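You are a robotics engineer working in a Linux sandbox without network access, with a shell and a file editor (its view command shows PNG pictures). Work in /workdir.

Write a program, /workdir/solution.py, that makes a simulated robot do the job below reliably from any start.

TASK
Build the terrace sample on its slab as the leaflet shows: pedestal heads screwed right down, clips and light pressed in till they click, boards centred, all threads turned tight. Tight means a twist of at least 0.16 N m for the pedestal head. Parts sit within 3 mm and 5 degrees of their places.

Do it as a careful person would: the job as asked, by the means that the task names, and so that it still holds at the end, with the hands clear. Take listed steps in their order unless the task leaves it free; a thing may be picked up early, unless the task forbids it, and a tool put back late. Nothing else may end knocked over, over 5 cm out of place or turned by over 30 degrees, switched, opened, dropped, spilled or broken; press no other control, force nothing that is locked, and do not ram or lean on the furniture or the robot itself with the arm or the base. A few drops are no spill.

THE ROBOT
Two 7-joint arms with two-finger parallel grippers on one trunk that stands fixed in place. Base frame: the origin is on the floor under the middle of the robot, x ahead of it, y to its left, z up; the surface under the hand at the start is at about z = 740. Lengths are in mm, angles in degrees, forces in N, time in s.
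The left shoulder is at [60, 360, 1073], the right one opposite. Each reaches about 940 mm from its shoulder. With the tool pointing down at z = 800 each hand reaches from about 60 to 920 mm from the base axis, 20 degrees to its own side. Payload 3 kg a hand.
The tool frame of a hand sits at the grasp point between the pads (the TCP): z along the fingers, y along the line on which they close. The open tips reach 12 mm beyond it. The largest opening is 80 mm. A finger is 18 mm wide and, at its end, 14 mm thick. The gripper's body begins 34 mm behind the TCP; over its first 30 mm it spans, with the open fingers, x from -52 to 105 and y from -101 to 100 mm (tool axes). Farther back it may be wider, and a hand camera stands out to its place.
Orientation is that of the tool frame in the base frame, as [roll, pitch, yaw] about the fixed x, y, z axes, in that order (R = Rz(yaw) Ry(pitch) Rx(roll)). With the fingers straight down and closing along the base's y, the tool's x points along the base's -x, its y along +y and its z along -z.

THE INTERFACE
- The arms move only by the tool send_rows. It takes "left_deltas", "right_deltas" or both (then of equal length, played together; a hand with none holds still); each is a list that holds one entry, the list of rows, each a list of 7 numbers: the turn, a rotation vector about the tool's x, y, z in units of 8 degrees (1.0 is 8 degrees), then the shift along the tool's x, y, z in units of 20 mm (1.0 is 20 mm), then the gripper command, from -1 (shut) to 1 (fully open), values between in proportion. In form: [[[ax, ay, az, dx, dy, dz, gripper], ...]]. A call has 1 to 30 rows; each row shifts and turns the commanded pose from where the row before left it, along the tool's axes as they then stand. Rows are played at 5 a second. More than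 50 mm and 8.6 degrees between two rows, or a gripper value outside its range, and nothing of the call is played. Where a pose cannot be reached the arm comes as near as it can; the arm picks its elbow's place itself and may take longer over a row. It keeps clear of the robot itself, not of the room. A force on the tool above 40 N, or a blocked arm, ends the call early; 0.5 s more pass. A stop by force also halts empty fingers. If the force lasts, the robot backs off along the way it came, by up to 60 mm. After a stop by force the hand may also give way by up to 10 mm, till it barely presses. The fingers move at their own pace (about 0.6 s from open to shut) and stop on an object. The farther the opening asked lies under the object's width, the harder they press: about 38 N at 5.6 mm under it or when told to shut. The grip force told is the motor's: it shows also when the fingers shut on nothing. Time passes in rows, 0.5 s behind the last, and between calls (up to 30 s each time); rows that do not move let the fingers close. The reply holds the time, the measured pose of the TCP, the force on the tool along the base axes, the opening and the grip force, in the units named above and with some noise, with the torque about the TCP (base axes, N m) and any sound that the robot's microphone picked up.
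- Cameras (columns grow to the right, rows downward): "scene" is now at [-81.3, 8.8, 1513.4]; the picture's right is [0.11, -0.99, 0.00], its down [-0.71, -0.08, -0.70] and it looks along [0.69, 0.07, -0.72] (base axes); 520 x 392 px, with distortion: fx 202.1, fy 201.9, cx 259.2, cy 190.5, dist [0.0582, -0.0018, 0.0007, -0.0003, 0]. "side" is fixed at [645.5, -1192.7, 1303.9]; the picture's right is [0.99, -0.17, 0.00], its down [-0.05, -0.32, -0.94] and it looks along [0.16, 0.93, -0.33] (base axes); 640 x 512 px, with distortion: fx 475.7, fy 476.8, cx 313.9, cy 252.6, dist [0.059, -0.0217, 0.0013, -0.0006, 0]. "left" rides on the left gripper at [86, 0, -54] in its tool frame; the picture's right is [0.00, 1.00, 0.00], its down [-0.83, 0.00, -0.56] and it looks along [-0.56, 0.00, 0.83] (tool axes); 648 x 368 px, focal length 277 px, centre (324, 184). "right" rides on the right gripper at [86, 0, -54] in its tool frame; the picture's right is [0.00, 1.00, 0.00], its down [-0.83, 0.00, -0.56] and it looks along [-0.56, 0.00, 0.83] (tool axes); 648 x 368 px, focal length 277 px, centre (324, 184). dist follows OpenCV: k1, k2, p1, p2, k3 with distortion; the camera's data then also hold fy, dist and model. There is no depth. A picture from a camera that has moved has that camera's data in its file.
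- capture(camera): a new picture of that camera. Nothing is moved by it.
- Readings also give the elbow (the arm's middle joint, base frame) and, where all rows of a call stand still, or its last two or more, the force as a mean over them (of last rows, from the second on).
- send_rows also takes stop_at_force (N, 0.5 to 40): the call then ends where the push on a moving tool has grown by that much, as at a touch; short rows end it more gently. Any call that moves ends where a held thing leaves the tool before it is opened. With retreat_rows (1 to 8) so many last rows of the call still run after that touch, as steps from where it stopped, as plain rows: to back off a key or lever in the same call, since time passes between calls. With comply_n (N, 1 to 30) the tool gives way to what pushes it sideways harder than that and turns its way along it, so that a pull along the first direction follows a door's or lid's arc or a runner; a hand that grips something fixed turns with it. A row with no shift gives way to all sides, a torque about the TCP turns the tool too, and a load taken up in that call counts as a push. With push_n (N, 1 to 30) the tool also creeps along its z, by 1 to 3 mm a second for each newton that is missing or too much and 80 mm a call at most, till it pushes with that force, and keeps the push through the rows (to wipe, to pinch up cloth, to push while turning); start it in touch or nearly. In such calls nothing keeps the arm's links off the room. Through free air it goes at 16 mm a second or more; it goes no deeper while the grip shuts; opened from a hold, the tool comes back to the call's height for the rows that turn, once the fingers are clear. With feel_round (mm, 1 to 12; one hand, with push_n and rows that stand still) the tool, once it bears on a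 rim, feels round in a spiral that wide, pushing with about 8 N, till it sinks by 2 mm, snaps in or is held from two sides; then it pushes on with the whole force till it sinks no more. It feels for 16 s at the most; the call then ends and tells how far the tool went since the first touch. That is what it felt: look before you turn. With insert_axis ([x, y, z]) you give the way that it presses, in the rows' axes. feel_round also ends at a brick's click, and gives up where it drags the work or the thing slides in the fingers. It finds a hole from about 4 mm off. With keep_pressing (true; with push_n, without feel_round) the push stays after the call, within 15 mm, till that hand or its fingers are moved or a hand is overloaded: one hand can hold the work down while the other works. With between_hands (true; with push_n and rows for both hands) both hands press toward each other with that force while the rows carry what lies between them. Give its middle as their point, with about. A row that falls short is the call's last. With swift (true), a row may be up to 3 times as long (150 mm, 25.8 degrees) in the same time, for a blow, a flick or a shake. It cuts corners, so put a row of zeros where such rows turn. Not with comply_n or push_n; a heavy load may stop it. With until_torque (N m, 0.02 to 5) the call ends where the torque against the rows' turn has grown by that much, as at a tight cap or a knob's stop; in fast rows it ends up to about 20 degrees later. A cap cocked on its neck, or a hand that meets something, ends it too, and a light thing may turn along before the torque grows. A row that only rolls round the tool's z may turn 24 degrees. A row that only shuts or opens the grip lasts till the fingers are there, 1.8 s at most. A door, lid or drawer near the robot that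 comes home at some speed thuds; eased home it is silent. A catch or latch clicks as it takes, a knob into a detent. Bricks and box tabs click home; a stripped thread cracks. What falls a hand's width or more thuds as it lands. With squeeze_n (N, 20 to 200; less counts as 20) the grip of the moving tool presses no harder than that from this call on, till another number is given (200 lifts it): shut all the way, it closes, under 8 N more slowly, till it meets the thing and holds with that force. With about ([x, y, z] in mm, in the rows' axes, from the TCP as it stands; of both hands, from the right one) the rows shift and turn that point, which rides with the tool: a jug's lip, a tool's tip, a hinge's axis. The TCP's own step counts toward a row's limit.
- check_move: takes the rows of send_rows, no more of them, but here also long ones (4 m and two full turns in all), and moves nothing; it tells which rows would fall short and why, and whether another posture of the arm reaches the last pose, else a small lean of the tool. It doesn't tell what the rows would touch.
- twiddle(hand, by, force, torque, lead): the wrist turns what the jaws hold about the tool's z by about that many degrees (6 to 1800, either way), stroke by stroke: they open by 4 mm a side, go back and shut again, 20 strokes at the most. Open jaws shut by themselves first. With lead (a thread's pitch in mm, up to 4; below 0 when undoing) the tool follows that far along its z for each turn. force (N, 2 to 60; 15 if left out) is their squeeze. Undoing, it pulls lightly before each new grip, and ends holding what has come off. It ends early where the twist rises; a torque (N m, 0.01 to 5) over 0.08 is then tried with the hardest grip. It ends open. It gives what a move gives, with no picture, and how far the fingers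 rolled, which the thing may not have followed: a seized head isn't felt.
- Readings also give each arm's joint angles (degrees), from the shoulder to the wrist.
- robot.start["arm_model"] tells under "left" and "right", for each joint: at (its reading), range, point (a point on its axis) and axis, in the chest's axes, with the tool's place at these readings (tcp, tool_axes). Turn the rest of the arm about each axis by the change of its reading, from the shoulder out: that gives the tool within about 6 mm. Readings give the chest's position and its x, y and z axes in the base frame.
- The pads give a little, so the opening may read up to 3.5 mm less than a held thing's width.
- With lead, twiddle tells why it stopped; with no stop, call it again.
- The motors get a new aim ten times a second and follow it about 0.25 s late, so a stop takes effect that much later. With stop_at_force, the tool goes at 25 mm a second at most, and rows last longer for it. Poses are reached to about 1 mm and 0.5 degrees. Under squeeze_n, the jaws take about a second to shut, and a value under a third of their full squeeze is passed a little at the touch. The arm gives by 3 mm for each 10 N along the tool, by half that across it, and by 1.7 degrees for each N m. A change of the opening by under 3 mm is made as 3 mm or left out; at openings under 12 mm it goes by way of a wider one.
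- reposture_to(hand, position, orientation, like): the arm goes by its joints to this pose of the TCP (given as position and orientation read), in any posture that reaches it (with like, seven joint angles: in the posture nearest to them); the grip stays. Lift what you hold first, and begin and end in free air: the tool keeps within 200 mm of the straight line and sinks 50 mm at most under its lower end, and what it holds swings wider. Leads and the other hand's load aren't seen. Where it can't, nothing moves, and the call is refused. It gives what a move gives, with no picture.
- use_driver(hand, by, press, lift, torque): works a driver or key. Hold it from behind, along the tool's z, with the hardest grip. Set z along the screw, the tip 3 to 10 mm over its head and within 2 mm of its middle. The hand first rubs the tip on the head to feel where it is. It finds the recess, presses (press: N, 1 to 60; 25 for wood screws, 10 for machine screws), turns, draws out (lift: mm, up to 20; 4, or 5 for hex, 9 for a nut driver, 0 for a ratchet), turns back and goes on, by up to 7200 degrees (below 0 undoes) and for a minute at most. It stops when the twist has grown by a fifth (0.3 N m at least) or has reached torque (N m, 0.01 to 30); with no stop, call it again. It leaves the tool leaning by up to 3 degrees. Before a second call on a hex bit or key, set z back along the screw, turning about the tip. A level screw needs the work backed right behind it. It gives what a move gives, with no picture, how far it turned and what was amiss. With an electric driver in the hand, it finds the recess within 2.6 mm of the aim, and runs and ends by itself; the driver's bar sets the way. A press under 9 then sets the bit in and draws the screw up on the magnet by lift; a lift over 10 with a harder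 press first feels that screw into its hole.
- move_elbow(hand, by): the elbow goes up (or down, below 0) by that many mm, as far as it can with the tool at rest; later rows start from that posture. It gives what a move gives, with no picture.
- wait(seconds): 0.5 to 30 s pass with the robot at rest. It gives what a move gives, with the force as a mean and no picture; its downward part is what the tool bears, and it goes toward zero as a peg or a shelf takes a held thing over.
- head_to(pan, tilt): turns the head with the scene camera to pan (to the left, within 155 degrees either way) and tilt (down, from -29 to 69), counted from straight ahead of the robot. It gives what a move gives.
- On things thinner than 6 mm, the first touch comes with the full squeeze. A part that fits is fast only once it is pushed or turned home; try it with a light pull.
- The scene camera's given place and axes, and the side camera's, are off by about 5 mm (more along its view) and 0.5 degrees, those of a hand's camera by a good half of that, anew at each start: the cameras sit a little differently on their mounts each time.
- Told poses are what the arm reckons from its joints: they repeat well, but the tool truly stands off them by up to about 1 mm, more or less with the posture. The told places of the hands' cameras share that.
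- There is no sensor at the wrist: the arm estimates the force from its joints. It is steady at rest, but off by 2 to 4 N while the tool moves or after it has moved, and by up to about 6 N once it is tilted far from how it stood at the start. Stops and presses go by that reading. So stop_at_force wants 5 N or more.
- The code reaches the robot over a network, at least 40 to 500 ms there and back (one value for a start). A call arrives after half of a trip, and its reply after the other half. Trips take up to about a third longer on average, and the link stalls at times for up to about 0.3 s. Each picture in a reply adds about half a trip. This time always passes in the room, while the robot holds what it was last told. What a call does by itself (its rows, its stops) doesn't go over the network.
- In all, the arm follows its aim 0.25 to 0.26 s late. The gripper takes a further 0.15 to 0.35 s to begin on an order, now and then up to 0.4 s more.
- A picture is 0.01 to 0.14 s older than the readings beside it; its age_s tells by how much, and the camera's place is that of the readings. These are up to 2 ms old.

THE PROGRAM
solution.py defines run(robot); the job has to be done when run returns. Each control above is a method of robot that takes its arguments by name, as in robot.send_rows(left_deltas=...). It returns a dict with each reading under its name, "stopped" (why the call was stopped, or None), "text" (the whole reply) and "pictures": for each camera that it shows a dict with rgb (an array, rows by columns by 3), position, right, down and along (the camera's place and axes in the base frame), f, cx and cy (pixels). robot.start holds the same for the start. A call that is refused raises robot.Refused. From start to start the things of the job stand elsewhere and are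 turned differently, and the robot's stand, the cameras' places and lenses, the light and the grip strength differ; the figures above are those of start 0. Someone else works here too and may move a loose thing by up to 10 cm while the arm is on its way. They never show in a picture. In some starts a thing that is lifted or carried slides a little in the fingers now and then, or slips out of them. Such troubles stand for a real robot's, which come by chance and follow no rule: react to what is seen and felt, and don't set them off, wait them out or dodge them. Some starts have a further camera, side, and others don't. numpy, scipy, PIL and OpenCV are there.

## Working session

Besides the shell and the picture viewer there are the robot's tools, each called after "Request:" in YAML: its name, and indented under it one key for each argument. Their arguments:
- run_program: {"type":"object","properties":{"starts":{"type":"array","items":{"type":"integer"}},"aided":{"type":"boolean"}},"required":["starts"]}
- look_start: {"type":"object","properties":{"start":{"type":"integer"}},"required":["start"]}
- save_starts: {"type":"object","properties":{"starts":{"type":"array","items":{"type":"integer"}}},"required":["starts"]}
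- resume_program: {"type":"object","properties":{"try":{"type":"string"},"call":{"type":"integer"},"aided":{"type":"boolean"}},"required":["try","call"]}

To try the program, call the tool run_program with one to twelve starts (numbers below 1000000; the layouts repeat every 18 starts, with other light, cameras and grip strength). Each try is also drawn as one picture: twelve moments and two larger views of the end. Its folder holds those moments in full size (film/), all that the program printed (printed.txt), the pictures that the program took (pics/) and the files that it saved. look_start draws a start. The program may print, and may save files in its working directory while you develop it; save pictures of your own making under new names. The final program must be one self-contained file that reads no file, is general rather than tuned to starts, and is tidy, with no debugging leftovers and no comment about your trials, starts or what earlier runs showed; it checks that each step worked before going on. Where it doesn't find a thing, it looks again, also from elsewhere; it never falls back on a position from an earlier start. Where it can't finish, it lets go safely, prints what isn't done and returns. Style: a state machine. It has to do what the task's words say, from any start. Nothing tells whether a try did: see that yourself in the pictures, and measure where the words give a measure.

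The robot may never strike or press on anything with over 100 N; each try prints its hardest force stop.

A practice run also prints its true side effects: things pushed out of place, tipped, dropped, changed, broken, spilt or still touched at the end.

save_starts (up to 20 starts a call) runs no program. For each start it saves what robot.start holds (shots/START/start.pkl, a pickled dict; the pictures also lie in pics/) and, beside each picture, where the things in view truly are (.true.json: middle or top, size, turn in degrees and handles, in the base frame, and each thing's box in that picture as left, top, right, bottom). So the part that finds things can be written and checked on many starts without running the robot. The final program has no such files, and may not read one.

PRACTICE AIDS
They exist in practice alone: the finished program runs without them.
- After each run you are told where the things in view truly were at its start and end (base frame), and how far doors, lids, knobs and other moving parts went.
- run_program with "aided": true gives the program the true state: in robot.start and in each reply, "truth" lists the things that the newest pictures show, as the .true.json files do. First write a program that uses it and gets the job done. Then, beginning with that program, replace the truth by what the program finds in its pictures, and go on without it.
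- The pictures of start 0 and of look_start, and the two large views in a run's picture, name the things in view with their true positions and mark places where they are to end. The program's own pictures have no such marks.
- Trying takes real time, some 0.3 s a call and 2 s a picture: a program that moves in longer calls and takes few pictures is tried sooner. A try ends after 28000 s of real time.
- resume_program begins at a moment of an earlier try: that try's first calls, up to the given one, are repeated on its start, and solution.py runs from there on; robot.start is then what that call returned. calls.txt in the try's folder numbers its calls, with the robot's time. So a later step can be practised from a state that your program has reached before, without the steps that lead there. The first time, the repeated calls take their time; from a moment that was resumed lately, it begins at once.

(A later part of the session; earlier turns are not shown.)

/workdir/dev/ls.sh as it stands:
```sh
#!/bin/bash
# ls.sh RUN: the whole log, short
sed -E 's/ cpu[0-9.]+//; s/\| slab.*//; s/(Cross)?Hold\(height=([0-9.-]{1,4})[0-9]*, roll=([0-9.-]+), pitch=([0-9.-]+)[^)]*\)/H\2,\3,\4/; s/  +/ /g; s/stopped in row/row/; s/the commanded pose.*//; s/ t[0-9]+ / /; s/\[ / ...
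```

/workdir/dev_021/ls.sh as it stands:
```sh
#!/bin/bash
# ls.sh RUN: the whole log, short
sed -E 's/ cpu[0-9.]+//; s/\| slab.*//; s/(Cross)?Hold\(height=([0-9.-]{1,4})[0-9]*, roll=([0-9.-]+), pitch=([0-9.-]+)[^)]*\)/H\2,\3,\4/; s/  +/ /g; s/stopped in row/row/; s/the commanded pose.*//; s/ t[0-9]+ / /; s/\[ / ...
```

Request:
run_program:
  starts: [108,109,110,111,112,113,114,115]
  aided: true

```text
start 108: the program ran to its end; ended at 949 s after 569 calls; force stops 0; side effects: none; picture: runs/022_start108/film.png
truly, at the start (base frame, mm): pedestal slab middle [715.0, 59.0, 766.0], turned -94.0 degrees; joist pad middle [710.0, -287.0, 744.0], turned -82.0 degrees; joist pad middle [723.0, -404.0, 744.0], turned -89.0 degrees; joist pad middle [784.0, -301.0, 744.0], turned -86.0 degrees; joist pad middle [799.0, -401.0, 744.0], turned -116.0 degrees; aluminium joist middle [851.0, 347.0, 752.0], turned 4.0 degrees; aluminium joist middle [893.0, -253.0, 752.0], turned 15.0 degrees; reeded teak board middle [590.0, 362.0, 750.0], turned -90.0 degrees; drilled teak board middle [772.0, 385.0, 750.0], turned -88.0 degrees; reeded teak board middle [682.0, 361.0, 750.0], turned -96.0 degrees; pedestal head middle [704.0, -135.0, 766.0], turned -83.0 degrees; pedestal head middle [703.0, -211.0, 766.0], turned -85.0 degrees; pedestal head middle [791.0, -140.0, 766.0], turned -85.0 degrees; pedestal head middle [785.0, -213.0, 766.0], turned -90.0 degrees; board clip middle [563.0, -150.0, 754.0], turned -80.0 degrees; board clip middle [571.0, -197.0, 754.0], turned -80.0 degrees
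truly, at the end (base frame, mm): pedestal slab middle [689.0, 59.0, 766.0], turned -95.0 degrees; joist pad middle [607.0, 145.0, 807.0], turned -42.0 degrees; joist pad middle [769.0, -29.0, 807.0], turned -64.0 degrees; joist pad middle [594.0, -14.0, 807.0], turned -54.0 degrees; joist pad middle [783.0, 131.0, 807.0], turned -61.0 degrees; aluminium joist middle [696.0, 138.0, 823.0], turned 85.0 degrees; aluminium joist middle [682.0, -20.0, 823.0], turned -95.0 degrees; reeded teak board middle [755.0, 52.0, 846.0], turned -95.0 degrees; drilled teak board middle [689.0, 59.0, 846.0], turned -95.0 degrees; reeded teak board middle [624.0, 63.0, 846.0], turned -95.0 degrees; pedestal head middle [783.0, 131.0, 804.0], turned -40.0 degrees; pedestal head middle [608.0, 146.0, 804.0], turned -46.0 degrees; pedestal head middle [594.0, -14.0, 804.0], turned -62.0 degrees; pedestal head middle [769.0, -29.0, 804.0], turned -67.0 degrees; board clip middle [696.0, 138.0, 837.0], turned -55.0 degrees; board clip middle [630.0, 143.0, 837.0], turned -37.0 degrees
163 log lines; last: [568] t949 PARK>DONE cpu0.0
GRASP: the jaws didn't close on the joist
SIGHT: the joist isn't where it was
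CARRY: the board left the fingers

start 109: the program ran to its end; ended at 921 s after 530 calls; force stops 0; side effects: none; picture: runs/022_start109/film.png
truly, at the start (base frame, mm): pedestal slab middle [718.0, 64.0, 766.0], turned -92.0 degrees; joist pad middle [705.0, -290.0, 744.0], turned -90.0 degrees; joist pad middle [709.0, -371.0, 744.0], turned -94.0 degrees; joist pad middle [767.0, -300.0, 744.0], turned -90.0 degrees; joist pad middle [799.0, -408.0, 744.0], turned -88.0 degrees; aluminium joist middle [852.0, 325.0, 752.0], turned -3.0 degrees; aluminium joist middle [895.0, -266.0, 752.0], turned -13.0 degrees; reeded teak board middle [601.0, 379.0, 750.0], turned -88.0 degrees; drilled teak board middle [779.0, 372.0, 750.0], turned -92.0 degrees; reeded teak board middle [686.0, 390.0, 750.0], turned -90.0 degrees; pedestal head middle [714.0, -133.0, 766.0], turned -92.0 degrees; pedestal head middle [710.0, -219.0, 766.0], turned -88.0 degrees; pedestal head middle [790.0, -140.0, 766.0], turned -95.0 degrees; pedestal head middle [785.0, -213.0, 766.0], turned -90.0 degrees; board clip middle [589.0, -177.0, 754.0], turned -102.0 degrees; board clip middle [579.0, -224.0, 754.0], turned -102.0 degrees
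truly, at the end (base frame, mm): pedestal slab middle [700.0, 65.0, 766.0], turned -94.0 degrees; joist pad middle [616.0, 150.0, 807.0], turned -63.0 degrees; joist pad middle [606.0, -9.0, 807.0], turned -53.0 degrees; joist pad middle [792.0, 138.0, 807.0], turned -48.0 degrees; joist pad middle [782.0, -20.0, 807.0], turned -62.0 degrees; aluminium joist middle [694.0, -15.0, 823.0], turned 86.0 degrees; aluminium joist middle [704.0, 144.0, 823.0], turned 86.0 degrees; reeded teak board middle [764.0, 59.0, 846.0], turned -94.0 degrees; drilled teak board middle [699.0, 64.0, 846.0], turned -94.0 degrees; reeded teak board middle [633.0, 68.0, 846.0], turned -93.0 degrees; pedestal head middle [792.0, 139.0, 804.0], turned -81.0 degrees; pedestal head middle [617.0, 150.0, 804.0], turned -47.0 degrees; pedestal head middle [607.0, -10.0, 804.0], turned -72.0 degrees; pedestal head middle [782.0, -21.0, 804.0], turned -68.0 degrees; board clip middle [704.0, 144.0, 837.0], turned -78.0 degrees; board clip middle [770.0, 139.0, 837.0], turned -60.0 degrees
144 log lines; last: [529] t920 PARK>DONE cpu0.0

start 110: the program ran to its end; ended at 987 s after 543 calls; force stops 1, the hardest at 40 N; side effects: none; picture: runs/022_start110/film.png
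truly, at the start (base frame, mm): pedestal slab middle [736.0, 67.0, 766.0], turned -87.0 degrees; joist pad middle [706.0, -293.0, 744.0], turned -79.0 degrees; joist pad middle [661.0, -375.0, 744.0], turned -97.0 degrees; joist pad middle [777.0, -294.0, 744.0], turned -115.0 degrees; joist pad middle [812.0, -383.0, 744.0], turned -81.0 degrees; aluminium joist middle [854.0, 420.0, 752.0], turned 11.0 degrees; aluminium joist middle [855.0, -225.0, 752.0], turned -2.0 degrees; reeded teak board middle [594.0, 373.0, 750.0], turned -92.0 degrees; drilled teak board middle [769.0, 378.0, 750.0], turned -90.0 degrees; reeded teak board middle [679.0, 396.0, 750.0], turned -92.0 degrees; pedestal head middle [712.0, -116.0, 766.0], turned -92.0 degrees; pedestal head middle [709.0, -194.0, 766.0], turned -94.0 degrees; pedestal head middle [785.0, -130.0, 766.0], turned -90.0 degrees; pedestal head middle [783.0, -207.0, 766.0], turned -93.0 degrees; board clip middle [583.0, -144.0, 754.0], turned -87.0 degrees; board clip middle [586.0, -192.0, 754.0], turned -87.0 degrees
truly, at the end (base frame, mm): pedestal slab middle [716.0, 67.0, 766.0], turned -88.0 degrees; joist pad middle [625.0, 144.0, 807.0], turned -46.0 degrees; joist pad middle [805.0, -11.0, 807.0], turned -64.0 degrees; joist pad middle [629.0, -16.0, 807.0], turned -97.0 degrees; joist pad middle [801.0, 149.0, 807.0], turned -49.0 degrees; aluminium joist middle [717.0, -13.0, 823.0], turned 92.0 degrees; aluminium joist middle [713.0, 146.0, 823.0], turned 92.0 degrees; reeded teak board middle [780.0, 68.0, 846.0], turned -88.0 degrees; drilled teak board middle [714.0, 66.0, 846.0], turned -88.0 degrees; reeded teak board middle [649.0, 64.0, 846.0], turned -88.0 degrees; pedestal head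 middle [801.0, 149.0, 804.0], turned -63.0 degrees; pedestal head middle [625.0, 144.0, 804.0], turned -45.0 degrees; pedestal head middle [630.0, -16.0, 804.0], turned -74.0 degrees; pedestal head middle [806.0, -11.0, 804.0], turned -60.0 degrees; board clip middle [713.0, 146.0, 837.0], turned -70.0 degrees; board clip middle [779.0, 148.0, 837.0], turned -69.0 degrees
147 log lines; last: [542] t987 PARK>DONE cpu0.0
LOWER: the right arm was stopped: stopped in row 6 (right hand): the force on the tool passed its limit at 40 N (the rea
CENTRE: the board isn't centred

start 111: the program ran to its end; ended at 838 s after 517 calls; force stops 0; side effects: none; picture: runs/022_start111/film.png
truly, at the start (base frame, mm): pedestal slab middle [708.0, 61.0, 766.0], turned -91.0 degrees; joist pad middle [715.0, -288.0, 744.0], turned -83.0 degrees; joist pad middle [706.0, -366.0, 744.0], turned -97.0 degrees; joist pad middle [790.0, -297.0, 744.0], turned -87.0 degrees; joist pad middle [795.0, -371.0, 744.0], turned -82.0 degrees; aluminium joist middle [868.0, 398.0, 752.0], turned 2.0 degrees; aluminium joist middle [893.0, -237.0, 752.0], turned 11.0 degrees; reeded teak board middle [577.0, 337.0, 750.0], turned -92.0 degrees; drilled teak board middle [765.0, 377.0, 750.0], turned -84.0 degrees; reeded teak board middle [667.0, 411.0, 750.0], turned -90.0 degrees; pedestal head middle [711.0, -122.0, 766.0], turned -81.0 degrees; pedestal head middle [706.0, -200.0, 766.0], turned -79.0 degrees; pedestal head middle [808.0, -119.0, 766.0], turned -93.0 degrees; pedestal head middle [783.0, -215.0, 766.0], turned -105.0 degrees; board clip middle [576.0, -168.0, 754.0], turned -95.0 degrees; board clip middle [571.0, -216.0, 754.0], turned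 -95.0 degrees
truly, at the end (base frame, mm): pedestal slab middle [683.0, 61.0, 766.0], turned -93.0 degrees; joist pad middle [592.0, -15.0, 807.0], turned -43.0 degrees; joist pad middle [599.0, 145.0, 807.0], turned -55.0 degrees; joist pad middle [774.0, 137.0, 807.0], turned -44.0 degrees; joist pad middle [767.0, -23.0, 807.0], turned -25.0 degrees; aluminium joist middle [687.0, 141.0, 823.0], turned 87.0 degrees; aluminium joist middle [680.0, -19.0, 823.0], turned -93.0 degrees; reeded teak board middle [750.0, 58.0, 846.0], turned -93.0 degrees; drilled teak board middle [684.0, 61.0, 846.0], turned -93.0 degrees; reeded teak board middle [617.0, 64.0, 846.0], turned -93.0 degrees; pedestal head middle [775.0, 137.0, 804.0], turned -36.0 degrees; pedestal head middle [599.0, 145.0, 804.0], turned -37.0 degrees; pedestal head middle [592.0, -15.0, 804.0], turned -159.0 degrees; pedestal head middle [768.0, -23.0, 804.0], turned -73.0 degrees; board clip middle [687.0, 141.0, 837.0], turned -68.0 degrees; board clip middle [614.0, -16.0, 837.0], turned -71.0 degrees
149 log lines; last: [516] t838 PARK>DONE cpu0.0
GRASP: the jaws didn't close on the pad

start 112: the program ran to its end; ended at 1047 s after 586 calls; force stops 1, the hardest at 40 N; side effects: none; picture: runs/022_start112/film.png
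truly, at the start (base frame, mm): pedestal slab middle [740.0, 82.0, 766.0], turned -87.0 degrees; joist pad middle [721.0, -293.0, 744.0], turned -93.0 degrees; joist pad middle [590.0, -385.0, 744.0], turned -94.0 degrees; joist pad middle [780.0, -290.0, 744.0], turned -90.0 degrees; joist pad middle [668.0, -392.0, 744.0], turned -84.0 degrees; aluminium joist middle [857.0, 349.0, 752.0], turned -8.0 degrees; aluminium joist middle [932.0, -217.0, 752.0], turned 16.0 degrees; reeded teak board middle [583.0, 406.0, 750.0], turned -92.0 degrees; drilled teak board middle [770.0, 370.0, 750.0], turned -90.0 degrees; reeded teak board middle [686.0, 389.0, 750.0], turned -89.0 degrees; pedestal head middle [702.0, -142.0, 766.0], turned -85.0 degrees; pedestal head middle [704.0, -220.0, 766.0], turned -98.0 degrees; pedestal head middle [787.0, -137.0, 766.0], turned -86.0 degrees; pedestal head middle [789.0, -223.0, 766.0], turned -94.0 degrees; board clip middle [571.0, -155.0, 754.0], turned -87.0 degrees; board clip middle [574.0, -203.0, 754.0], turned -87.0 degrees
truly, at the end (base frame, mm): pedestal slab middle [720.0, 82.0, 766.0], turned -89.0 degrees; joist pad middle [630.0, 160.0, 807.0], turned -63.0 degrees; joist pad middle [805.0, 163.0, 807.0], turned -57.0 degrees; joist pad middle [633.0, 0.0, 807.0], turned -74.0 degrees; joist pad middle [808.0, 4.0, 807.0], turned -53.0 degrees; aluminium joist middle [717.0, 161.0, 823.0], turned 91.0 degrees; aluminium joist middle [720.0, 3.0, 823.0], turned -89.0 degrees; reeded teak board middle [653.0, 81.0, 846.0], turned -89.0 degrees; drilled teak board middle [718.0, 82.0, 846.0], turned -89.0 degrees; reeded teak board middle [784.0, 82.0, 846.0], turned -89.0 degrees; pedestal head middle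 [806.0, 164.0, 804.0], turned -50.0 degrees; pedestal head middle [630.0, 160.0, 804.0], turned -55.0 degrees; pedestal head middle [633.0, 1.0, 804.0], turned -57.0 degrees; pedestal head middle [809.0, 4.0, 804.0], turned -62.0 degrees; board clip middle [717.0, 161.0, 837.0], turned -70.0 degrees; board clip middle [654.0, 2.0, 837.0], turned -70.0 degrees
169 log lines; last: [585] t1047 PARK>DONE cpu0.0
GRASP: the right arm was stopped: stopped in row 1 (right hand): the force on the tool passed its limit at 40 N (the rea
SIGHT: the joist isn't where it was
GRASP: the jaws didn't close on the joist
SIGHT: the joist isn't where it was

start 113: the program ran to its end; ended at 1000 s after 555 calls; force stops 0; side effects: none; picture: runs/022_start113/film.png
truly, at the start (base frame, mm): pedestal slab middle [738.0, 57.0, 766.0], turned -89.0 degrees; joist pad middle [689.0, -286.0, 744.0], turned -85.0 degrees; joist pad middle [593.0, -388.0, 744.0], turned -77.0 degrees; joist pad middle [754.0, -299.0, 744.0], turned -84.0 degrees; joist pad middle [685.0, -358.0, 744.0], turned -105.0 degrees; aluminium joist middle [941.0, 368.0, 752.0], turned -36.0 degrees; aluminium joist middle [855.0, -242.0, 752.0], turned 1.0 degrees; reeded teak board middle [566.0, 365.0, 750.0], turned -90.0 degrees; drilled teak board middle [784.0, 333.0, 750.0], turned -84.0 degrees; reeded teak board middle [643.0, 390.0, 750.0], turned -88.0 degrees; pedestal head middle [710.0, -123.0, 766.0], turned -92.0 degrees; pedestal head middle [694.0, -217.0, 766.0], turned -85.0 degrees; pedestal head middle [788.0, -133.0, 766.0], turned -88.0 degrees; pedestal head middle [781.0, -219.0, 766.0], turned -94.0 degrees; board clip middle [576.0, -122.0, 754.0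], turned -88.0 degrees; board clip middle [577.0, -170.0, 754.0], turned -88.0 degrees
truly, at the end (base frame, mm): pedestal slab middle [719.0, 56.0, 766.0], turned -90.0 degrees; joist pad middle [807.0, -23.0, 807.0], turned -70.0 degrees; joist pad middle [808.0, 136.0, 807.0], turned -47.0 degrees; joist pad middle [631.0, 136.0, 807.0], turned -53.0 degrees; joist pad middle [632.0, -23.0, 807.0], turned -75.0 degrees; aluminium joist middle [719.0, -23.0, 823.0], turned -90.0 degrees; aluminium joist middle [719.0, 135.0, 823.0], turned 90.0 degrees; reeded teak board middle [784.0, 56.0, 846.0], turned -90.0 degrees; drilled teak board middle [718.0, 57.0, 846.0], turned -90.0 degrees; reeded teak board middle [652.0, 57.0, 846.0], turned -90.0 degrees; pedestal head middle [807.0, 136.0, 804.0], turned -66.0 degrees; pedestal head middle [631.0, 136.0, 804.0], turned -40.0 degrees; pedestal head middle [631.0, -24.0, 804.0], turned -67.0 degrees; pedestal head middle [807.0, -24.0, 804.0], turned -65.0 degrees; board clip middle [653.0, 135.0, 837.0], turned -73.0 degrees; board clip middle [785.0, 135.0, 837.0], turned -72.0 degrees
148 log lines; last: [554] t1000 PARK>DONE cpu0.0
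LOWER: the pad doesn't go into its place
CENTRE: the drilled board isn't centred

start 114: the program ran to its end; ended at 894 s after 547 calls; force stops 0; side effects: none; picture: runs/022_start114/film.png
truly, at the start (base frame, mm): pedestal slab middle [754.0, 62.0, 766.0], turned -92.0 degrees; joist pad middle [711.0, -299.0, 744.0], turned -80.0 degrees; joist pad middle [590.0, -365.0, 744.0], turned -87.0 degrees; joist pad middle [802.0, -291.0, 744.0], turned -95.0 degrees; joist pad middle [798.0, -388.0, 744.0], turned -120.0 degrees; aluminium joist middle [851.0, 410.0, 752.0], turned -1.0 degrees; aluminium joist middle [891.0, -260.0, 752.0], turned -18.0 degrees; reeded teak board middle [572.0, 361.0, 750.0], turned -91.0 degrees; drilled teak board middle [761.0, 358.0, 750.0], turned -93.0 degrees; reeded teak board middle [663.0, 391.0, 750.0], turned -96.0 degrees; pedestal head middle [696.0, -130.0, 766.0], turned -101.0 degrees; pedestal head middle [689.0, -224.0, 766.0], turned -86.0 degrees; pedestal head middle [795.0, -122.0, 766.0], turned -86.0 degrees; pedestal head middle [793.0, -215.0, 766.0], turned -94.0 degrees; board clip middle [568.0, -135.0, 754.0], turned -95.0 degrees; board clip middle [564.0, -183.0, 754.0], turned -95.0 degrees
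truly, at the end (base frame, mm): pedestal slab middle [736.0, 58.0, 766.0], turned -92.0 degrees; joist pad middle [826.0, 134.0, 807.0], turned -36.0 degrees; joist pad middle [644.0, -18.0, 807.0], turned -59.0 degrees; joist pad middle [651.0, 141.0, 807.0], turned -67.0 degrees; joist pad middle [820.0, -25.0, 807.0], turned -93.0 degrees; aluminium joist middle [738.0, 137.0, 823.0], turned 88.0 degrees; aluminium joist middle [732.0, -21.0, 823.0], turned -92.0 degrees; reeded teak board middle [800.0, 56.0, 846.0], turned -92.0 degrees; drilled teak board middle [735.0, 58.0, 846.0], turned -92.0 degrees; reeded teak board middle [670.0, 62.0, 846.0], turned -93.0 degrees; pedestal head middle [827.0, 134.0, 804.0], turned -65.0 degrees; pedestal head middle [651.0, 142.0, 804.0], turned -46.0 degrees; pedestal head middle [645.0, -18.0, 804.0], turned -75.0 degrees; pedestal head middle [821.0, -26.0, 804.0], turned -66.0 degrees; board clip middle [804.0, 134.0, 837.0], turned -67.0 degrees; board clip middle [666.0, -18.0, 837.0], turned -97.0 degrees
146 log lines; last: [546] t894 PARK>DONE cpu0.0

start 115: the program ran to its end; ended at 990 s after 565 calls; force stops 0; side effects: none; picture: runs/022_start115/film.png
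truly, at the start (base frame, mm): pedestal slab middle [739.0, 76.0, 766.0], turned -96.0 degrees; joist pad middle [696.0, -296.0, 744.0], turned -94.0 degrees; joist pad middle [715.0, -360.0, 744.0], turned -83.0 degrees; joist pad middle [778.0, -292.0, 744.0], turned -88.0 degrees; joist pad middle [841.0, -385.0, 744.0], turned -87.0 degrees; aluminium joist middle [861.0, 418.0, 752.0], turned -13.0 degrees; aluminium joist middle [864.0, -239.0, 752.0], turned 0.0 degrees; reeded teak board middle [571.0, 381.0, 750.0], turned -88.0 degrees; drilled teak board middle [756.0, 368.0, 750.0], turned -89.0 degrees; reeded teak board middle [671.0, 393.0, 750.0], turned -89.0 degrees; pedestal head middle [701.0, -142.0, 766.0], turned -97.0 degrees; pedestal head middle [714.0, -224.0, 766.0], turned -85.0 degrees; pedestal head middle [780.0, -120.0, 766.0], turned -83.0 degrees; pedestal head middle [795.0, -220.0, 766.0], turned -95.0 degrees; board clip middle [589.0, -151.0, 754.0], turned -93.0 degrees; board clip middle [586.0, -199.0, 754.0], turned -93.0 degrees
truly, at the end (base frame, mm): pedestal slab middle [718.0, 70.0, 766.0], turned -98.0 degrees; joist pad middle [641.0, 161.0, 807.0], turned -86.0 degrees; joist pad middle [619.0, 3.0, 807.0], turned -46.0 degrees; joist pad middle [793.0, -21.0, 807.0], turned -65.0 degrees; joist pad middle [815.0, 138.0, 807.0], turned -50.0 degrees; aluminium joist middle [706.0, -8.0, 823.0], turned 82.0 degrees; aluminium joist middle [728.0, 149.0, 823.0], turned 82.0 degrees; reeded teak board middle [782.0, 62.0, 846.0], turned -98.0 degrees; drilled teak board middle [716.0, 70.0, 846.0], turned -98.0 degrees; reeded teak board middle [652.0, 79.0, 846.0], turned -98.0 degrees; pedestal head middle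 [816.0, 138.0, 804.0], turned -74.0 degrees; pedestal head middle [641.0, 162.0, 804.0], turned -31.0 degrees; pedestal head middle [620.0, 3.0, 804.0], turned -56.0 degrees; pedestal head middle [794.0, -21.0, 804.0], turned -70.0 degrees; board clip middle [728.0, 149.0, 837.0], turned -69.0 degrees; board clip middle [793.0, 140.0, 837.0], turned -68.0 degrees
146 log lines; last: [564] t990 PARK>DONE cpu0.0
```

```bash
cd /workdir; cat dev/audit.py | head -60; python3 dev/audit.py 022_start1{08,09,10,11,12,13,14,15} 2>&1 | tail -30
```

```text
# audit.py RUN...: clicks, torque stops, wriggles and the boards' true offsets at the last picture
exec(open('/workdir/dev/replay.py').read())
import re
for run in sys.argv[1:]:
    log=open(f'/workdir/runs/{run}/log2.txt').read(); l1=open(f'/workdir/runs/{run}/log.txt').read()
    R=records(run); r=R[-1]; T=r['truth']; out=''
    H=np.array([t['centre'][:2] for t in T if t['name']=='pedestal head' or t['name']=='joist pad'])
    sh,w,p=restore(r); w.track(sh)
    if len(H)>=4:
        L=apply(inverse(w.slab.pose),np.c_[H,np.zeros(len(H))])[:,:2]; N=np.sign(L)*(88,80); d=(L-N).mean(0); a=np.mean([(n[0]*(l-d)[1]-n[1]*(l-d)[0])/(n@n) for n,l in zip(N,L)])
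        S=w.slab.pose@flat(*d,0,np.degrees(a))
        for t in sorted((t for t in T if 'teak' in t['name']),key=lambda t:t['centre'][0]):
            q=apply(inverse(S),t['centre']); b=min((b for b in w.parts if b.kind in (BOARD,DRILLED)),key=lambda b:norm(b.at-t['centre']))
            f=fit([sh],b,w.parts,(5,1,0.3,0,0,0.7),10); m=(inverse(w.slab.pose)@f.pose)[:2,3]
            out+=f" ({wrap(q[0],66):.1f},{q[1]:.1f}|{m[1]:.1f})"
        out+=f' slabfit {-d}'
    print(run,'snaps',len(re.findall('heard: snap',log)),'push',l1.count(' PUSH>'),'wriggles',len(re.findall(r'LOWER t\S+ . n11 ',log)),'centrings',len(re.findall(r'(CHECK|CENTRE) t\S+ . n.* w0.0',log))//4,out)
022_start108 snaps 7 push 0 wriggles 0 centrings 4  (1.5,-0.8|-0.9) (0.6,0.7|-0.1) (0.9,-0.7|-0.9) slabfit [0.  0.7]
022_start109 snaps 7 push 0 wriggles 0 centrings 3  (-0.3,-0.8|-1.0) (-0.2,-0.6|-0.4) (-1.0,-1.5|-1.2) slabfit [ 0.3 -0.2]
022_start110 snaps 7 push 0 wriggles 0 centrings 6  (-0.3,-0.6|-0.8) (-1.3,-0.5|-0.9) (-1.2,-0.3|-1.4) slabfit [0.8 0.5]
022_start111 snaps 7 push 0 wriggles 1 centrings 0  (-0.3,0.0|0.2) (0.7,0.0|-0.6) (0.8,-0.0|0.0) slabfit [-0.  -0.1]
022_start112 snaps 7 push 0 wriggles 0 centrings 4  (-0.3,0.3|-0.4) (-1.2,0.0|-0.7) (-1.3,-1.3|-0.9) slabfit [0.4 0.7]
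022_start113 snaps 7 push 0 wriggles 2 centrings 6  (-1.3,0.7|1.1) (-1.3,0.7|1.0) (-1.2,-0.2|-0.0) slabfit [-0.2  0. ]
022_start114 snaps 7 push 1 wriggles 0 centrings 3  (0.3,1.3|0.7) (-0.6,-0.0|-0.0) (-1.6,0.6|0.5) slabfit [0.5 0.3]
022_start115 snaps 7 push 0 wriggles 0 centrings 5  (0.1,-0.3|0.2) (-1.3,-0.6|-0.4) (-0.8,0.4|0.3) slabfit [-0.1 -0.1]
```

```bash
cd /workdir && grep -n -B6 -A12 -E "^(LOWER|CENTRE)" runs/022_start110/log.txt | cut -c1-260
```

```text
25-[152] t324 CHECK>CHOOSE cpu0.1 head [580.2 142.3 778.4] err [ 0.2 -0.7  0.9] tilt 0.0/0 | slab [670.7  65.2 740.7] err [-0.3 -0.8  1.2] dyaw -0.2 tilt 0.0/0
26-[154] t324 CHOOSE>SIGHT cpu0.1 seat3 right head [ 784.9 -130.   740.1] Hold(height=12, roll=0, pitch=0, cost=0, depth=5.0) turn 45 cost 1 
27-[154] t328 SIGHT>GRASP cpu0.5 head [ 784.8 -130.1  740. ] err [-0.2 -0.1  0.5] tilt 0.0/0
28-[156] t337 GRASP>CARRY cpu0.0 w49.2
29-[160] t340 CARRY>LOWER cpu0.2 head [584.6 -16.4 849.9] err [-0.3 -0.5  0.3] tilt 0.2/0 inhand [-0.2  0.2 26. ] [-0.2 -0.3 -0.3] | slab [670.4  65.9 740.3] err [-0.6 -0.1  0.8] dyaw 0.0 tilt 0.0/0
30-    ! 165 ['stopped in row 6 (right hand): the force on the tool passed its limit at 40 N (the readings are from after the']
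31:LOWER: the right arm was stopped: stopped in row 6 (right hand): the force on the tool passed its limit at 40 N (the readings are from after the stop); the commanded pose is now the measured one
32-[162] t345 LOWER>RECOVER cpu0.0 off [ 0.2 -0.  11.2] F[ 0.2 -2.   0.3]
33-[165] t348 RECOVER>CARRY cpu0.0
34-[167] t350 CARRY>LOWER cpu0.2 head [585.1 -16.9 847.7] err [ 0.1 -0.   0.1] tilt 0.4/0 inhand [-0.5  0.1 26.4] [-0.4 -0.6 -0.3] | slab [670.7  65.7 740.3] err [-0.3 -0.3  0.8] dyaw -0.0 tilt 0.0/0
35-[169] t355 LOWER>RELEASE cpu0.0 off [-0.2  0.2 10.9] F[ 1.  -1.4  0.4]
36-[173] t407 SCREW>CHECK cpu0.1
37-[199] t413 CHECK>CHOOSE cpu0.2 head [584.7 -17.5 777.8] err [-0.3 -0.5  0.3] tilt 0.0/0 | slab [670.2  65.2 740.1] err [0.2 0.2 0.6] dyaw -0.2 tilt 0.0/0
38-[201] t413 CHOOSE>SIGHT cpu1.4 seat4 right pad [ 812.1 -382.9  740.4] Hold(height=1.5, roll=0, pitch=-20, cost=20, depth=5.0) turn 15 cost 28 
39-[201] t418 SIGHT>GRASP cpu0.3 pad [ 812.3 -382.9  740.2] err [0.3 0.1 0.2] tilt 0.0/0
40-[203] t426 GRASP>CARRY cpu0.0 w38.8
41-[208] t431 CARRY>LOWER cpu0.1 pad [754.5 148.1 873.7] err [ 0.5  1.1 -0.3] tilt 0.2/0 inhand [ 2.6 -0.1 16.6] [-0.  20.4  0.4] | slab [670.2  65.8 739.2] err [ 0.2  0.8 -0.3] dyaw -0.3 tilt 0.0/0
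42-[210] t436 LOWER>RELEASE cpu0.0 off [0.5 0.1 9. ] F[ 1.  -0.2 -0.9]
43-[215] t441 CHECK>CHOOSE cpu0.1 pad [755.5 147.9 803.6] err [ 0.5 -0.1  0.6] tilt 0.0/0 | slab [670.2  65.  739.8] err [ 0.2 -0.   0.3] dyaw -0.1 tilt 0.0/0
--
137-[474] t855 CARRY>LOWER cpu0.5 light [669.9  68.4 926.7] (no truth) inhand [-0.2 -0.2 15.3] [-0.5  0.3  0.4] | slab [670.   64.5 740.1] err [ 0.  -0.5  0.6] dyaw -0.5 tilt 0.0/0
138-[476] t861 LOWER>PRESS cpu0.0 off [0.5 0.7 1.2] F[ 1.5 -0.4  0.9]
139-[479] t866 PRESS>RELEASE cpu0.0 off [ 0.   0.4 -0.2] F[ 2.8 -1.2  2. ]
140-[487] t870 CHECK>CHOOSE cpu0.2 light [671.1  65.9 856.2] (no truth) | slab [670.1  64.8 740.1] err [ 0.1 -0.2  0.6] dyaw -0.3 tilt 0.0/0
141-[489] t870 CHOOSE>RETURN_SLAB cpu0.0
142-[489] t890 RETURN_SLAB>CENTRE cpu0.3 | slab [715.4  67.1 740.1] err [-0.6  0.1  0.6] dyaw -0.2 tilt 0.0/0
143:CENTRE: the board isn't centred
144-[496] t954 CENTRE>RECOVER cpu1.2 | slab [715.6  67.  740.2] err [-0.4 -0.   0.7] dyaw -0.2 tilt 0.0/0
145-[526] t956 RECOVER>CENTRE cpu0.0
146-[527] t984 CENTRE>PARK cpu0.8 | slab [716.   67.  740.1] err [ 0.  -0.   0.6] dyaw -0.2 tilt 0.0/0
147-[542] t987 PARK>DONE cpu0.0
```

```bash
cd /workdir && cat dev/l2.sh; dev/l2.sh 022_start110 160 172 | cut -c1-230; echo; dev/l2.sh 022_start110 494 541 1 | cut -c1-170 | grep -v "fit slab"
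```

```text
#!/bin/bash
# l2.sh RUN from to [fits]
awk -v a=$2 -v b=$3 -v f=${4:-0} '/^  [0-9]/{p=($1>=a&&$1<=b)} p&&(f||!/ fit /)&&!/^[A-Z]/{print}' /workdir/runs/$1/log2.txt | sed -E 's/  +/ /g; s/stopped in row/row/; s/\([a-z]+ hand\): the force on the tool changed.*/TOUCH/; s/; the commanded pose.*//' | cut -c1-170
 160 GRASP t336.7 r n4 [785.1, -130.1, 785.2] [-180.0, 0.0, -135.3] F[0.3, -1.0, -0.9] Tz-0.06 w49.2 
 161 CARRY t340.2 r n14 [584.7, -16.6, 875.9] [-180.0, -0.2, -133.7] F[1.3, -2.0, -0.5] Tz0.05 w49.2 
 163 LOWER t341.6 r n1 [584.8, -16.5, 856.7] [-179.5, -0.2, -133.8] F[1.1, -0.7, 0.1] Tz-0.11 w49.2 
 164 LOWER t342.9 r n3 [584.9, -16.9, 829.0] [-179.5, -0.3, -133.7] F[0.5, -0.6, -0.8] Tz0.0 w49.2 
 165 LOWER t344.7 r n9 [585.5, -17.2, 815.2] [-179.7, -0.3, -133.7] F[0.2, -2.0, 0.3] Tz-0.12 w49.2 ['row 6 (right hand): the force on the tool passed its limit at 40 N (
 167 RECOVER t348.3 r n6 [585.7, -17.4, 845.1] [-179.5, -0.3, -133.7] F[0.5, -0.2, -1.6] Tz0.09 w49.2 
 168 CARRY t350.0 r n5 [584.9, -17.2, 874.1] [180.0, -0.4, -133.2] F[-0.1, -0.4, -1.1] Tz-0.05 w49.2 
 170 LOWER t351.5 r n1 [585.2, -17.2, 855.1] [-179.4, -0.8, -133.2] F[0.1, 0.2, -0.7] Tz-0.05 w49.2 
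 171 LOWER t352.8 r n3 [584.9, -17.4, 827.8] [-179.6, -0.5, -133.2] F[1.9, 0.2, 0.1] Tz-0.03 w49.2 
 172 LOWER t354.7 r n9 [585.0, -17.2, 815.3] [-179.6, -0.5, -133.2] F[1.0, -1.4, 0.4] Tz-0.09 w49.2 ['row 6 TOUCH

 494 RETURN_SLAB t887.4 l n3 [553.3, 59.5, 777.5] [-179.7, 11.9, -178.0] F[1.4, 0.7, -3.9] Tz0.19 w79.6 
 495 RETURN_SLAB t890.2 l n11 [634.0, 103.7, 991.0] [-179.9, 0.1, 156.1] F[2.3, -1.3, -1.0] Tz0.11 w79.6 
 497 CENTRE t891.9 l n3 [629.8, 103.9, 990.9] [-179.9, 0.1, 156.1] F[0.9, 0.9, -2.9] Tz0.14 w79.6 
 fit board at [782. 68.7 835.6] moved [ 0.1 -2.1 -0.4] [ 0. 0. -0.1] 66/77=0.86 L0.96
 fit board at [650.2 64.7 835.7] moved [ 2.3 -1. -0.2] [ 0. 0. -0.4] 126/131=0.96 L0.98
 499 CENTRE t895.1 l n10 [448.6, 479.7, 998.9] [-179.6, 0.1, 180.0] F[1.0, 0.4, -0.9] Tz0.2 w79.6 
 500 CENTRE t898.6 r n13 [653.9, -72.0, 880.5] [-179.9, 0.0, -87.7] F[1.1, -1.7, 0.4] Tz-0.09 w0.0 
 501 CENTRE t900.2 r n5 [653.7, -71.8, 855.8] [-179.9, 0.0, -87.7] F[0.7, -0.5, -0.2] Tz-0.15 w0.0 
 502 CENTRE t902.3 r n7 [653.5, -62.7, 855.8] [-179.9, 0.0, -87.7] F[0.9, -0.9, -0.6] Tz0.01 w0.0 
 503 CENTRE t904.0 r n5 [654.6, -71.4, 895.7] [-179.9, 0.0, -87.8] F[0.4, 0.1, -0.2] Tz-0.08 w0.0 
 504 CENTRE t906.9 r n11 [635.8, 17.2, 990.4] [-179.8, 0.0, -146.5] F[1.1, -1.0, 0.0] Tz-0.07 w63.3 
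 fit board at [649.6 64.7 835.5] moved [-1.4 -0.3 -0.2] [ 0. 0. -0.1] 96/120=0.80 L0.93
 506 CENTRE t910.4 r n12 [450.8, -479.9, 1001.5] [179.9, 0.2, -179.8] F[1.0, -0.8, -1.7] Tz0.03 w63.3 
 507 CENTRE t913.7 l n13 [645.5, 199.1, 881.4] [-179.8, 0.2, 91.9] F[0.5, -0.5, -0.8] Tz0.21 w0.0 
 508 CENTRE t915.4 l n5 [645.2, 198.8, 856.0] [-179.7, 0.2, 91.8] F[0.9, 0.7, -0.8] Tz0.28 w0.0 
 509 CENTRE t917.3 l n6 [645.8, 191.8, 855.7] [-179.7, 0.2, 91.9] F[2.0, 0.5, -2.1] Tz0.24 w0.0 
 510 CENTRE t919.0 l n5 [645.4, 199.3, 895.3] [-179.7, 0.2, 91.9] F[0.3, 1.6, -1.3] Tz0.08 w0.0 
 511 CENTRE t922.1 l n12 [630.3, 104.1, 990.7] [-179.8, 0.1, 156.2] F[1.7, 0.7, -0.7] Tz0.1 w63.1 
 fit board at [648.8 64.8 835.4] moved [1.9 0.4 0. ] [0. 0. 0.2] 128/131=0.98 L0.98
 513 CENTRE t926.1 l n10 [450.4, 477.9, 998.3] [-179.8, -0.2, 180.0] F[1.3, 0.2, -1.9] Tz0.2 w63.1 
 514 CENTRE t929.4 r n13 [653.7, -69.7, 882.0] [179.9, -0.3, -88.0] F[-0.7, -0.4, 0.0] Tz-0.07 w0.0 
 515 CENTRE t931.1 r n5 [653.7, -69.8, 856.9] [179.8, -0.3, -88.1] F[0.2, -2.1, -0.9] Tz-0.13 w0.0 
 516 CENTRE t933.2 r n7 [653.4, -62.7, 856.3] [179.8, -0.3, -88.1] F[0.5, -1.8, -0.3] Tz0.07 w0.0 
 517 CENTRE t934.8 r n5 [653.5, -70.3, 896.3] [179.8, -0.2, -88.1] F[-0.5, -1.1, -0.7] Tz0.02 w0.0 
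 518 CENTRE t937.7 r n11 [636.0, 17.1, 991.7] [-179.8, -0.2, -146.8] F[0.3, -0.1, 0.7] Tz0.03 w64.0 
 fit board at [649.7 64.9 835.3] moved [-1.4 -0.3 -0.1] [ 0. 0. -0.1] 98/120=0.82 L0.97
 520 CENTRE t941.3 r n12 [451.5, -479.6, 1001.8] [179.9, 0.3, -179.6] F[-0.1, 0.0, -1.5] Tz0.05 w64.0 
 521 CENTRE t945.3 l n13 [645.5, 198.6, 880.2] [179.9, 0.4, 91.9] F[0.5, 0.3, -1.7] Tz0.13 w0.0 
 522 CENTRE t947.0 l n5 [645.9, 198.1, 855.4] [179.9, 0.4, 91.9] F[1.6, 0.3, -1.0] Tz0.09 w0.0 
 523 CENTRE t948.8 l n6 [646.1, 191.1, 855.2] [179.9, 0.4, 91.9] F[0.1, -0.4, -1.8] Tz-0.01 w0.0 
 524 CENTRE t950.5 l n5 [645.4, 198.4, 894.6] [179.9, 0.4, 91.9] F[0.0, 0.6, -0.7] Tz0.16 w0.0 
 525 CENTRE t953.6 l n12 [631.0, 103.9, 990.7] [-179.9, 0.1, 156.0] F[0.7, 0.1, -0.8] Tz0.13 w63.8 
 528 CENTRE t957.0 l n3 [629.9, 104.4, 991.4] [-179.9, 0.1, 156.0] F[1.4, 0.0, -1.5] Tz0.09 w63.8 
 fit board at [779.9 68.5 835.2] moved [ 0.1 -0.1 -0.1] [ 0. 0. -0.1] 61/70=0.87 L1.00
 fit board at [649.1 65. 835.3] moved [2.9 0.3 0. ] [0. 0. 0.3] 123/129=0.95 L0.95
 530 CENTRE t960.2 l n10 [449.3, 479.6, 999.1] [-179.7, 0.0, 179.8] F[3.6, -0.5, -2.0] Tz0.21 w63.8 
 531 CENTRE t963.5 r n13 [654.7, -73.5, 879.5] [179.9, 0.1, -88.3] F[-0.1, -0.1, 0.0] Tz-0.01 w0.0 
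 532 CENTRE t965.2 r n5 [654.8, -74.0, 854.9] [179.9, 0.1, -88.3] F[0.2, 0.0, -0.1] Tz0.07 w0.0 
 533 CENTRE t967.3 r n7 [654.4, -64.8, 854.3] [179.8, 0.1, -88.3] F[0.6, -1.2, -0.7] Tz-0.09 w0.0 
 534 CENTRE t969.1 r n5 [654.7, -73.7, 894.8] [179.9, 0.1, -88.3] F[1.1, -0.9, -0.2] Tz0.03 w0.0 
 535 CENTRE t972.0 r n11 [638.4, 15.8, 989.6] [-179.9, 0.0, -146.9] F[0.5, -1.5, 0.0] Tz-0.05 w63.3 
 fit board at [649.8 65. 835.2] moved [ 0.9 -0.4 -0.1] [ 0. 0. -0.3] 104/123=0.85 L0.98
 fit drilled board at [717. 68.1 835.4] moved [ 3. -1.9 -0. ] [ 0. 0. -0.3] 56/62=0.90 L0.89
 537 CENTRE t975.2 r n9 [720.7, -70.8, 879.1] [179.9, -0.3, -88.3] F[0.2, -0.1, -0.1] Tz-0.03 w0.0 
 538 CENTRE t976.9 r n5 [721.2, -70.6, 854.4] [179.9, -0.3, -88.3] F[0.0, -0.9, -0.1] Tz-0.06 w0.0 
 539 CENTRE t979.0 r n7 [721.1, -62.9, 854.5] [179.9, -0.3, -88.3] F[-0.9, -2.0, 0.0] Tz-0.04 w0.0 
 540 CENTRE t980.7 r n5 [721.1, -70.8, 893.9] [179.9, -0.3, -88.3] F[0.8, -0.5, -0.3] Tz-0.04 w0.0 
 541 CENTRE t983.6 r n11 [638.4, 15.3, 989.5] [-179.9, 0.0, -147.1] F[0.6, -1.3, -1.2] Tz-0.09 w63.6 
 fit drilled board at [715.1 67. 835.4] moved [ 0.9 -0.2 0. ] [ 0. 0. -0.2] 59/64=0.92 L0.90
```

```bash
cd /workdir && dev/ls.sh 022_start112 | grep -B8 -A28 "^GRASP: the right"
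```

```text
[273] CHOOSE>SIGHT seat8 left joist [856.8 350.7 740.7] H3,14,0 turn 180 cost 25 
[273] SIGHT>GRASP joist [856.8 350.1 740.7] err [-0.2 1.1 0.8] dyaw 0.5 tilt 0.0/0
[288] CHECK>CHOOSE joist [666.1 161.6 812.3] err [-0.9 -0.4 1.4] dyaw 0.3 tilt 0.0/0 
[290] CHOOSE>DRAG
[290] DRAG>CHOOSE 
[299] CHOOSE>SIGHT seat9 right joist [900.6 -222.2 740.8] H3,-19,0 turn 180 cost 31 
[299] SIGHT>GRASP joist [900.5 -222.3 740.8] err [-0.5 -0.3 0.8] dyaw -0.2 tilt 0.0/0
 ! 304 ['row 1 (right hand): the force on the tool passed its limit at 40 N (the readings are from after the']
GRASP: the right arm was stopped: row 1 (right hand): the force on the tool passed its limit at 40 N (the readings are from after the stop); 
[301] GRASP>RECOVER w0.0
[306] CHOOSE>SIGHT seat9 right joist [900.5 -222.3 740.8] H3,-19,0 turn 180 cost 61 
SIGHT: the joist isn't where it was
[306] SIGHT>RECOVER joist [902.3 -222.6 740.7] err [-27.7 -5.6 0.8] dyaw -0.2 tilt 0.0/0
[310] CHOOSE>DRAG
[310] DRAG>CHOOSE 
[318] CHOOSE>SIGHT seat9 right joist [896.7 -222.4 740.8] H3,-19,0 turn 180 cost 29 
[318] SIGHT>GRASP joist [896.4 -222.4 740.8] err [-0.6 -0.4 0.8] dyaw 0.2 tilt 0.0/0
GRASP: the jaws didn't close on the joist
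[320] GRASP>RECOVER w0.0
[325] CHOOSE>SIGHT seat9 right joist [896.4 -222.4 740.8] H3,19,0 turn 0 cost 45 
SIGHT: the joist isn't where it was
[325] SIGHT>RECOVER joist [891.8 -223.6 740.7] err [-27.2 -6.6 0.8] dyaw 0.2 tilt 0.0/0
[329] CHOOSE>DRAG
[329] DRAG>CHOOSE 
[337] CHOOSE>SIGHT seat9 right joist [885.8 -222.1 740.8] H3,-19,0 turn 180 cost 24 
[337] SIGHT>GRASP joist [885.3 -222.3 740.8] err [-0.7 -0.3 0.8] dyaw -0.0 tilt 0.0/0
[350] CHECK>CHOOSE joist [671.2 2.3 811.8] err [0.2 0.3 0.8] dyaw 0.1 tilt 0.0/0 
[352] CHOOSE>SIGHT seat10 left clip [618.6 -151.4 752.7] H2,0,0 turn 300 cost 0 
[352] SIGHT>GRASP clip [619.5 -151.8 752.6] err [48.5 3.2 0.6] tilt 0.0/0
[361] LOWER>PRESS off [0.6 -0.3 1.3] F[-0.2 0.1 1.2]
[372] CHECK>CHOOSE clip [731.7 164.7 836. ] err [160.7 319.7 84. ] tilt 0.0/0 
[374] CHOOSE>SIGHT seat11 left clip [571.5 -154.7 752.7] H2,0,0 turn 300 cost 0 
[374] SIGHT>GRASP clip [571.1 -154.5 752.7] err [0.1 0.5 0.7] tilt 0.0/0
[382] LOWER>PRESS off [0.4 -0.1 1.4] F[-2.2 0.4 1.1]
[392] CHECK>CHOOSE clip [665.4 162.1 836.1] err [0.4 0.1 1.1] tilt 0.0/0 
[394] CHOOSE>SIGHT seat12 right clip [624.7 -247.3 752.7] H2,0,0 turn 30 cost 0 
[394] SIGHT>GRASP clip [624.7 -247.5 752.6] err [50.7 -44.5 0.6] tilt 0.0/0
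```

```bash
cd /workdir && dev/ls.sh 022_start108 | grep -B4 -A9 -E "^(GRASP|CARRY)"; dev/ls.sh 022_start113 | grep -B4 -A5 -E "^(LOWER)"; dev/ls.sh 022_start114 | grep -B4 -A3 -E "PUSH>"
```

```text
[256] SIGHT>GRASP pad [783.8 -300.7 740.4] err [-0.2 0.3 0.4] tilt 0.0/0
[269] CHECK>CHOOSE pad [594.3 -13. 803.4] err [0.3 1. 0.4] tilt 0.0/0 
[271] CHOOSE>SIGHT seat8 right joist [893.4 -252.9 740.1] H3,19,0 turn 0 cost 28 
[271] SIGHT>GRASP joist [893.3 -252.1 740.1] err [0.3 0.9 0.1] dyaw -0.0 tilt 0.0/0
GRASP: the jaws didn't close on the joist
[273] GRASP>RECOVER w0.0
[278] CHOOSE>SIGHT seat8 left joist [851.6 347.6 740.1] H3,14,0 turn 0 cost 33 
[278] SIGHT>GRASP joist [851.4 347.4 740.1] err [0.4 0.4 0.1] dyaw 0.2 tilt 0.0/0
[292] CHECK>CHOOSE joist [695.1 138.7 811.9] err [-0.9 -0.3 0.9] dyaw 0.1 tilt 0.0/0 
[294] CHOOSE>SIGHT seat9 right joist [893.3 -252.1 740.1] H3,-19,0 turn 180 cost 41 
SIGHT: the joist isn't where it was
[294] SIGHT>RECOVER joist [889.3 -254.2 740. ] err [-25.7 -6.2 0.1] dyaw -0.2 tilt 0.0/0
[299] CHOOSE>DRAG
[299] DRAG>CHOOSE 
--
[462] CHECK>CHOOSE board [754.6 52.2 834.8] err [-0.4 0.2 -0.8] dyaw -0.2 tilt 0.0/0 
[464] CHOOSE>SIGHT seat17 left board [681.9 360.8 739.9] H8,0.0,0.0 turn 180 cost 5 
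[464] SIGHT>GRASP board [681.7 360.8 739.7] err [-0.3 -0.2 0.1] dyaw 0.0 tilt 0.0/0
 ! 471 ['row 4 (left hand): the held thing left the tool; 
CARRY: the board left the fingers
[473] FIND_FALLEN>CHOOSE board [679.2 360.2 738.8] err [0.2 0.2 -0.8] dyaw 0.3 tilt 0.0/0 
[485] CHOOSE>SIGHT seat17 left board [679.2 360.2 738.8] H8,0.0,0.0 turn 0 cost 5 
[485] SIGHT>GRASP board [679.2 360.2 738.7] err [0.2 0.2 -0.9] dyaw 0.3 tilt 0.0/0
[498] CHECK>CHOOSE board [623.3 63.1 835.1] err [-0.7 0.1 -0.5] dyaw -0.0 tilt 0.0/0 
[500] CHOOSE>SIGHT seat18 left drilled board [772.6 385.3 739.4] H13,0.0,0.0 turn 0 cost 17 
[500] SIGHT>GRASP drilled board [772.4 384.9 739.3] err [0.4 -0.1 -0.3] dyaw -0.3 tilt 0.0/0
[513] CHECK>CHOOSE drilled board [688.9 58.1 835.5] err [-0.1 0.1 -0.1] dyaw -0.0 tilt 0.0/0 
[515] CHOOSE>SIGHT seat19 right light [614. -293.3 751.6] H1.5,0,0 turn 30 cost 0 
[515] SIGHT>GRASP light [613.8 -292.8 751.5] (no truth)
[154] SIGHT>GRASP head [787.4 -133.9 740.3] err [-0.6 -0.9 0.8] tilt 0.0/0
[192] CHECK>CHOOSE head [587.4 -24.4 778.2] err [0.4 -0.4 0.7] tilt 0.0/0 
[194] CHOOSE>SIGHT seat4 right pad [591.6 -388.2 740.5] H1.5,0,-20 turn 15 cost 27 
[194] SIGHT>GRASP pad [591.6 -388.8 740.3] err [-1.4 -0.8 0.3] tilt 0.0/0
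LOWER: the pad doesn't go into its place
[202] LOWER>RECOVER off [-0.9 1.5 41.1] F[0.4 -0.9 -1.4]
[217] CHECK>CHOOSE pad [763.6 135.7 803.5] err [-0.4 -0.3 0.5] tilt 0.0/0 
[219] CHOOSE>SIGHT seat5 right pad [686.8 -286.9 740.4] H1.5,0,0 turn 30 cost 0 
[219] SIGHT>GRASP pad [688.1 -286.7 740.4] err [-0.9 -0.7 0.4] tilt 0.0/0
[232] CHECK>CHOOSE pad [762.8 -24.3 803.7] err [-0.2 -0.3 0.7] tilt 0.0/0 
[482] CHOOSE>SIGHT seat19 right light [580.6 -286.8 751.9] H1.5,0,0 turn 30 cost 0 
[482] SIGHT>GRASP light [580.2 -286.2 751.8] (no truth)
[493] LOWER>PRESS off [0.8 0.2 0.8] F[-0.6 0.3 0. ]
[509] CHECK>PUSH light [687.7 59.8 856.1] (no truth) 
[511] PUSH>CHECK
[522] CHECK>CHOOSE light [685.9 59.8 856.4] (no truth) 
[524] CHOOSE>RETURN_SLAB
[524] RETURN_SLAB>CENTRE 
```

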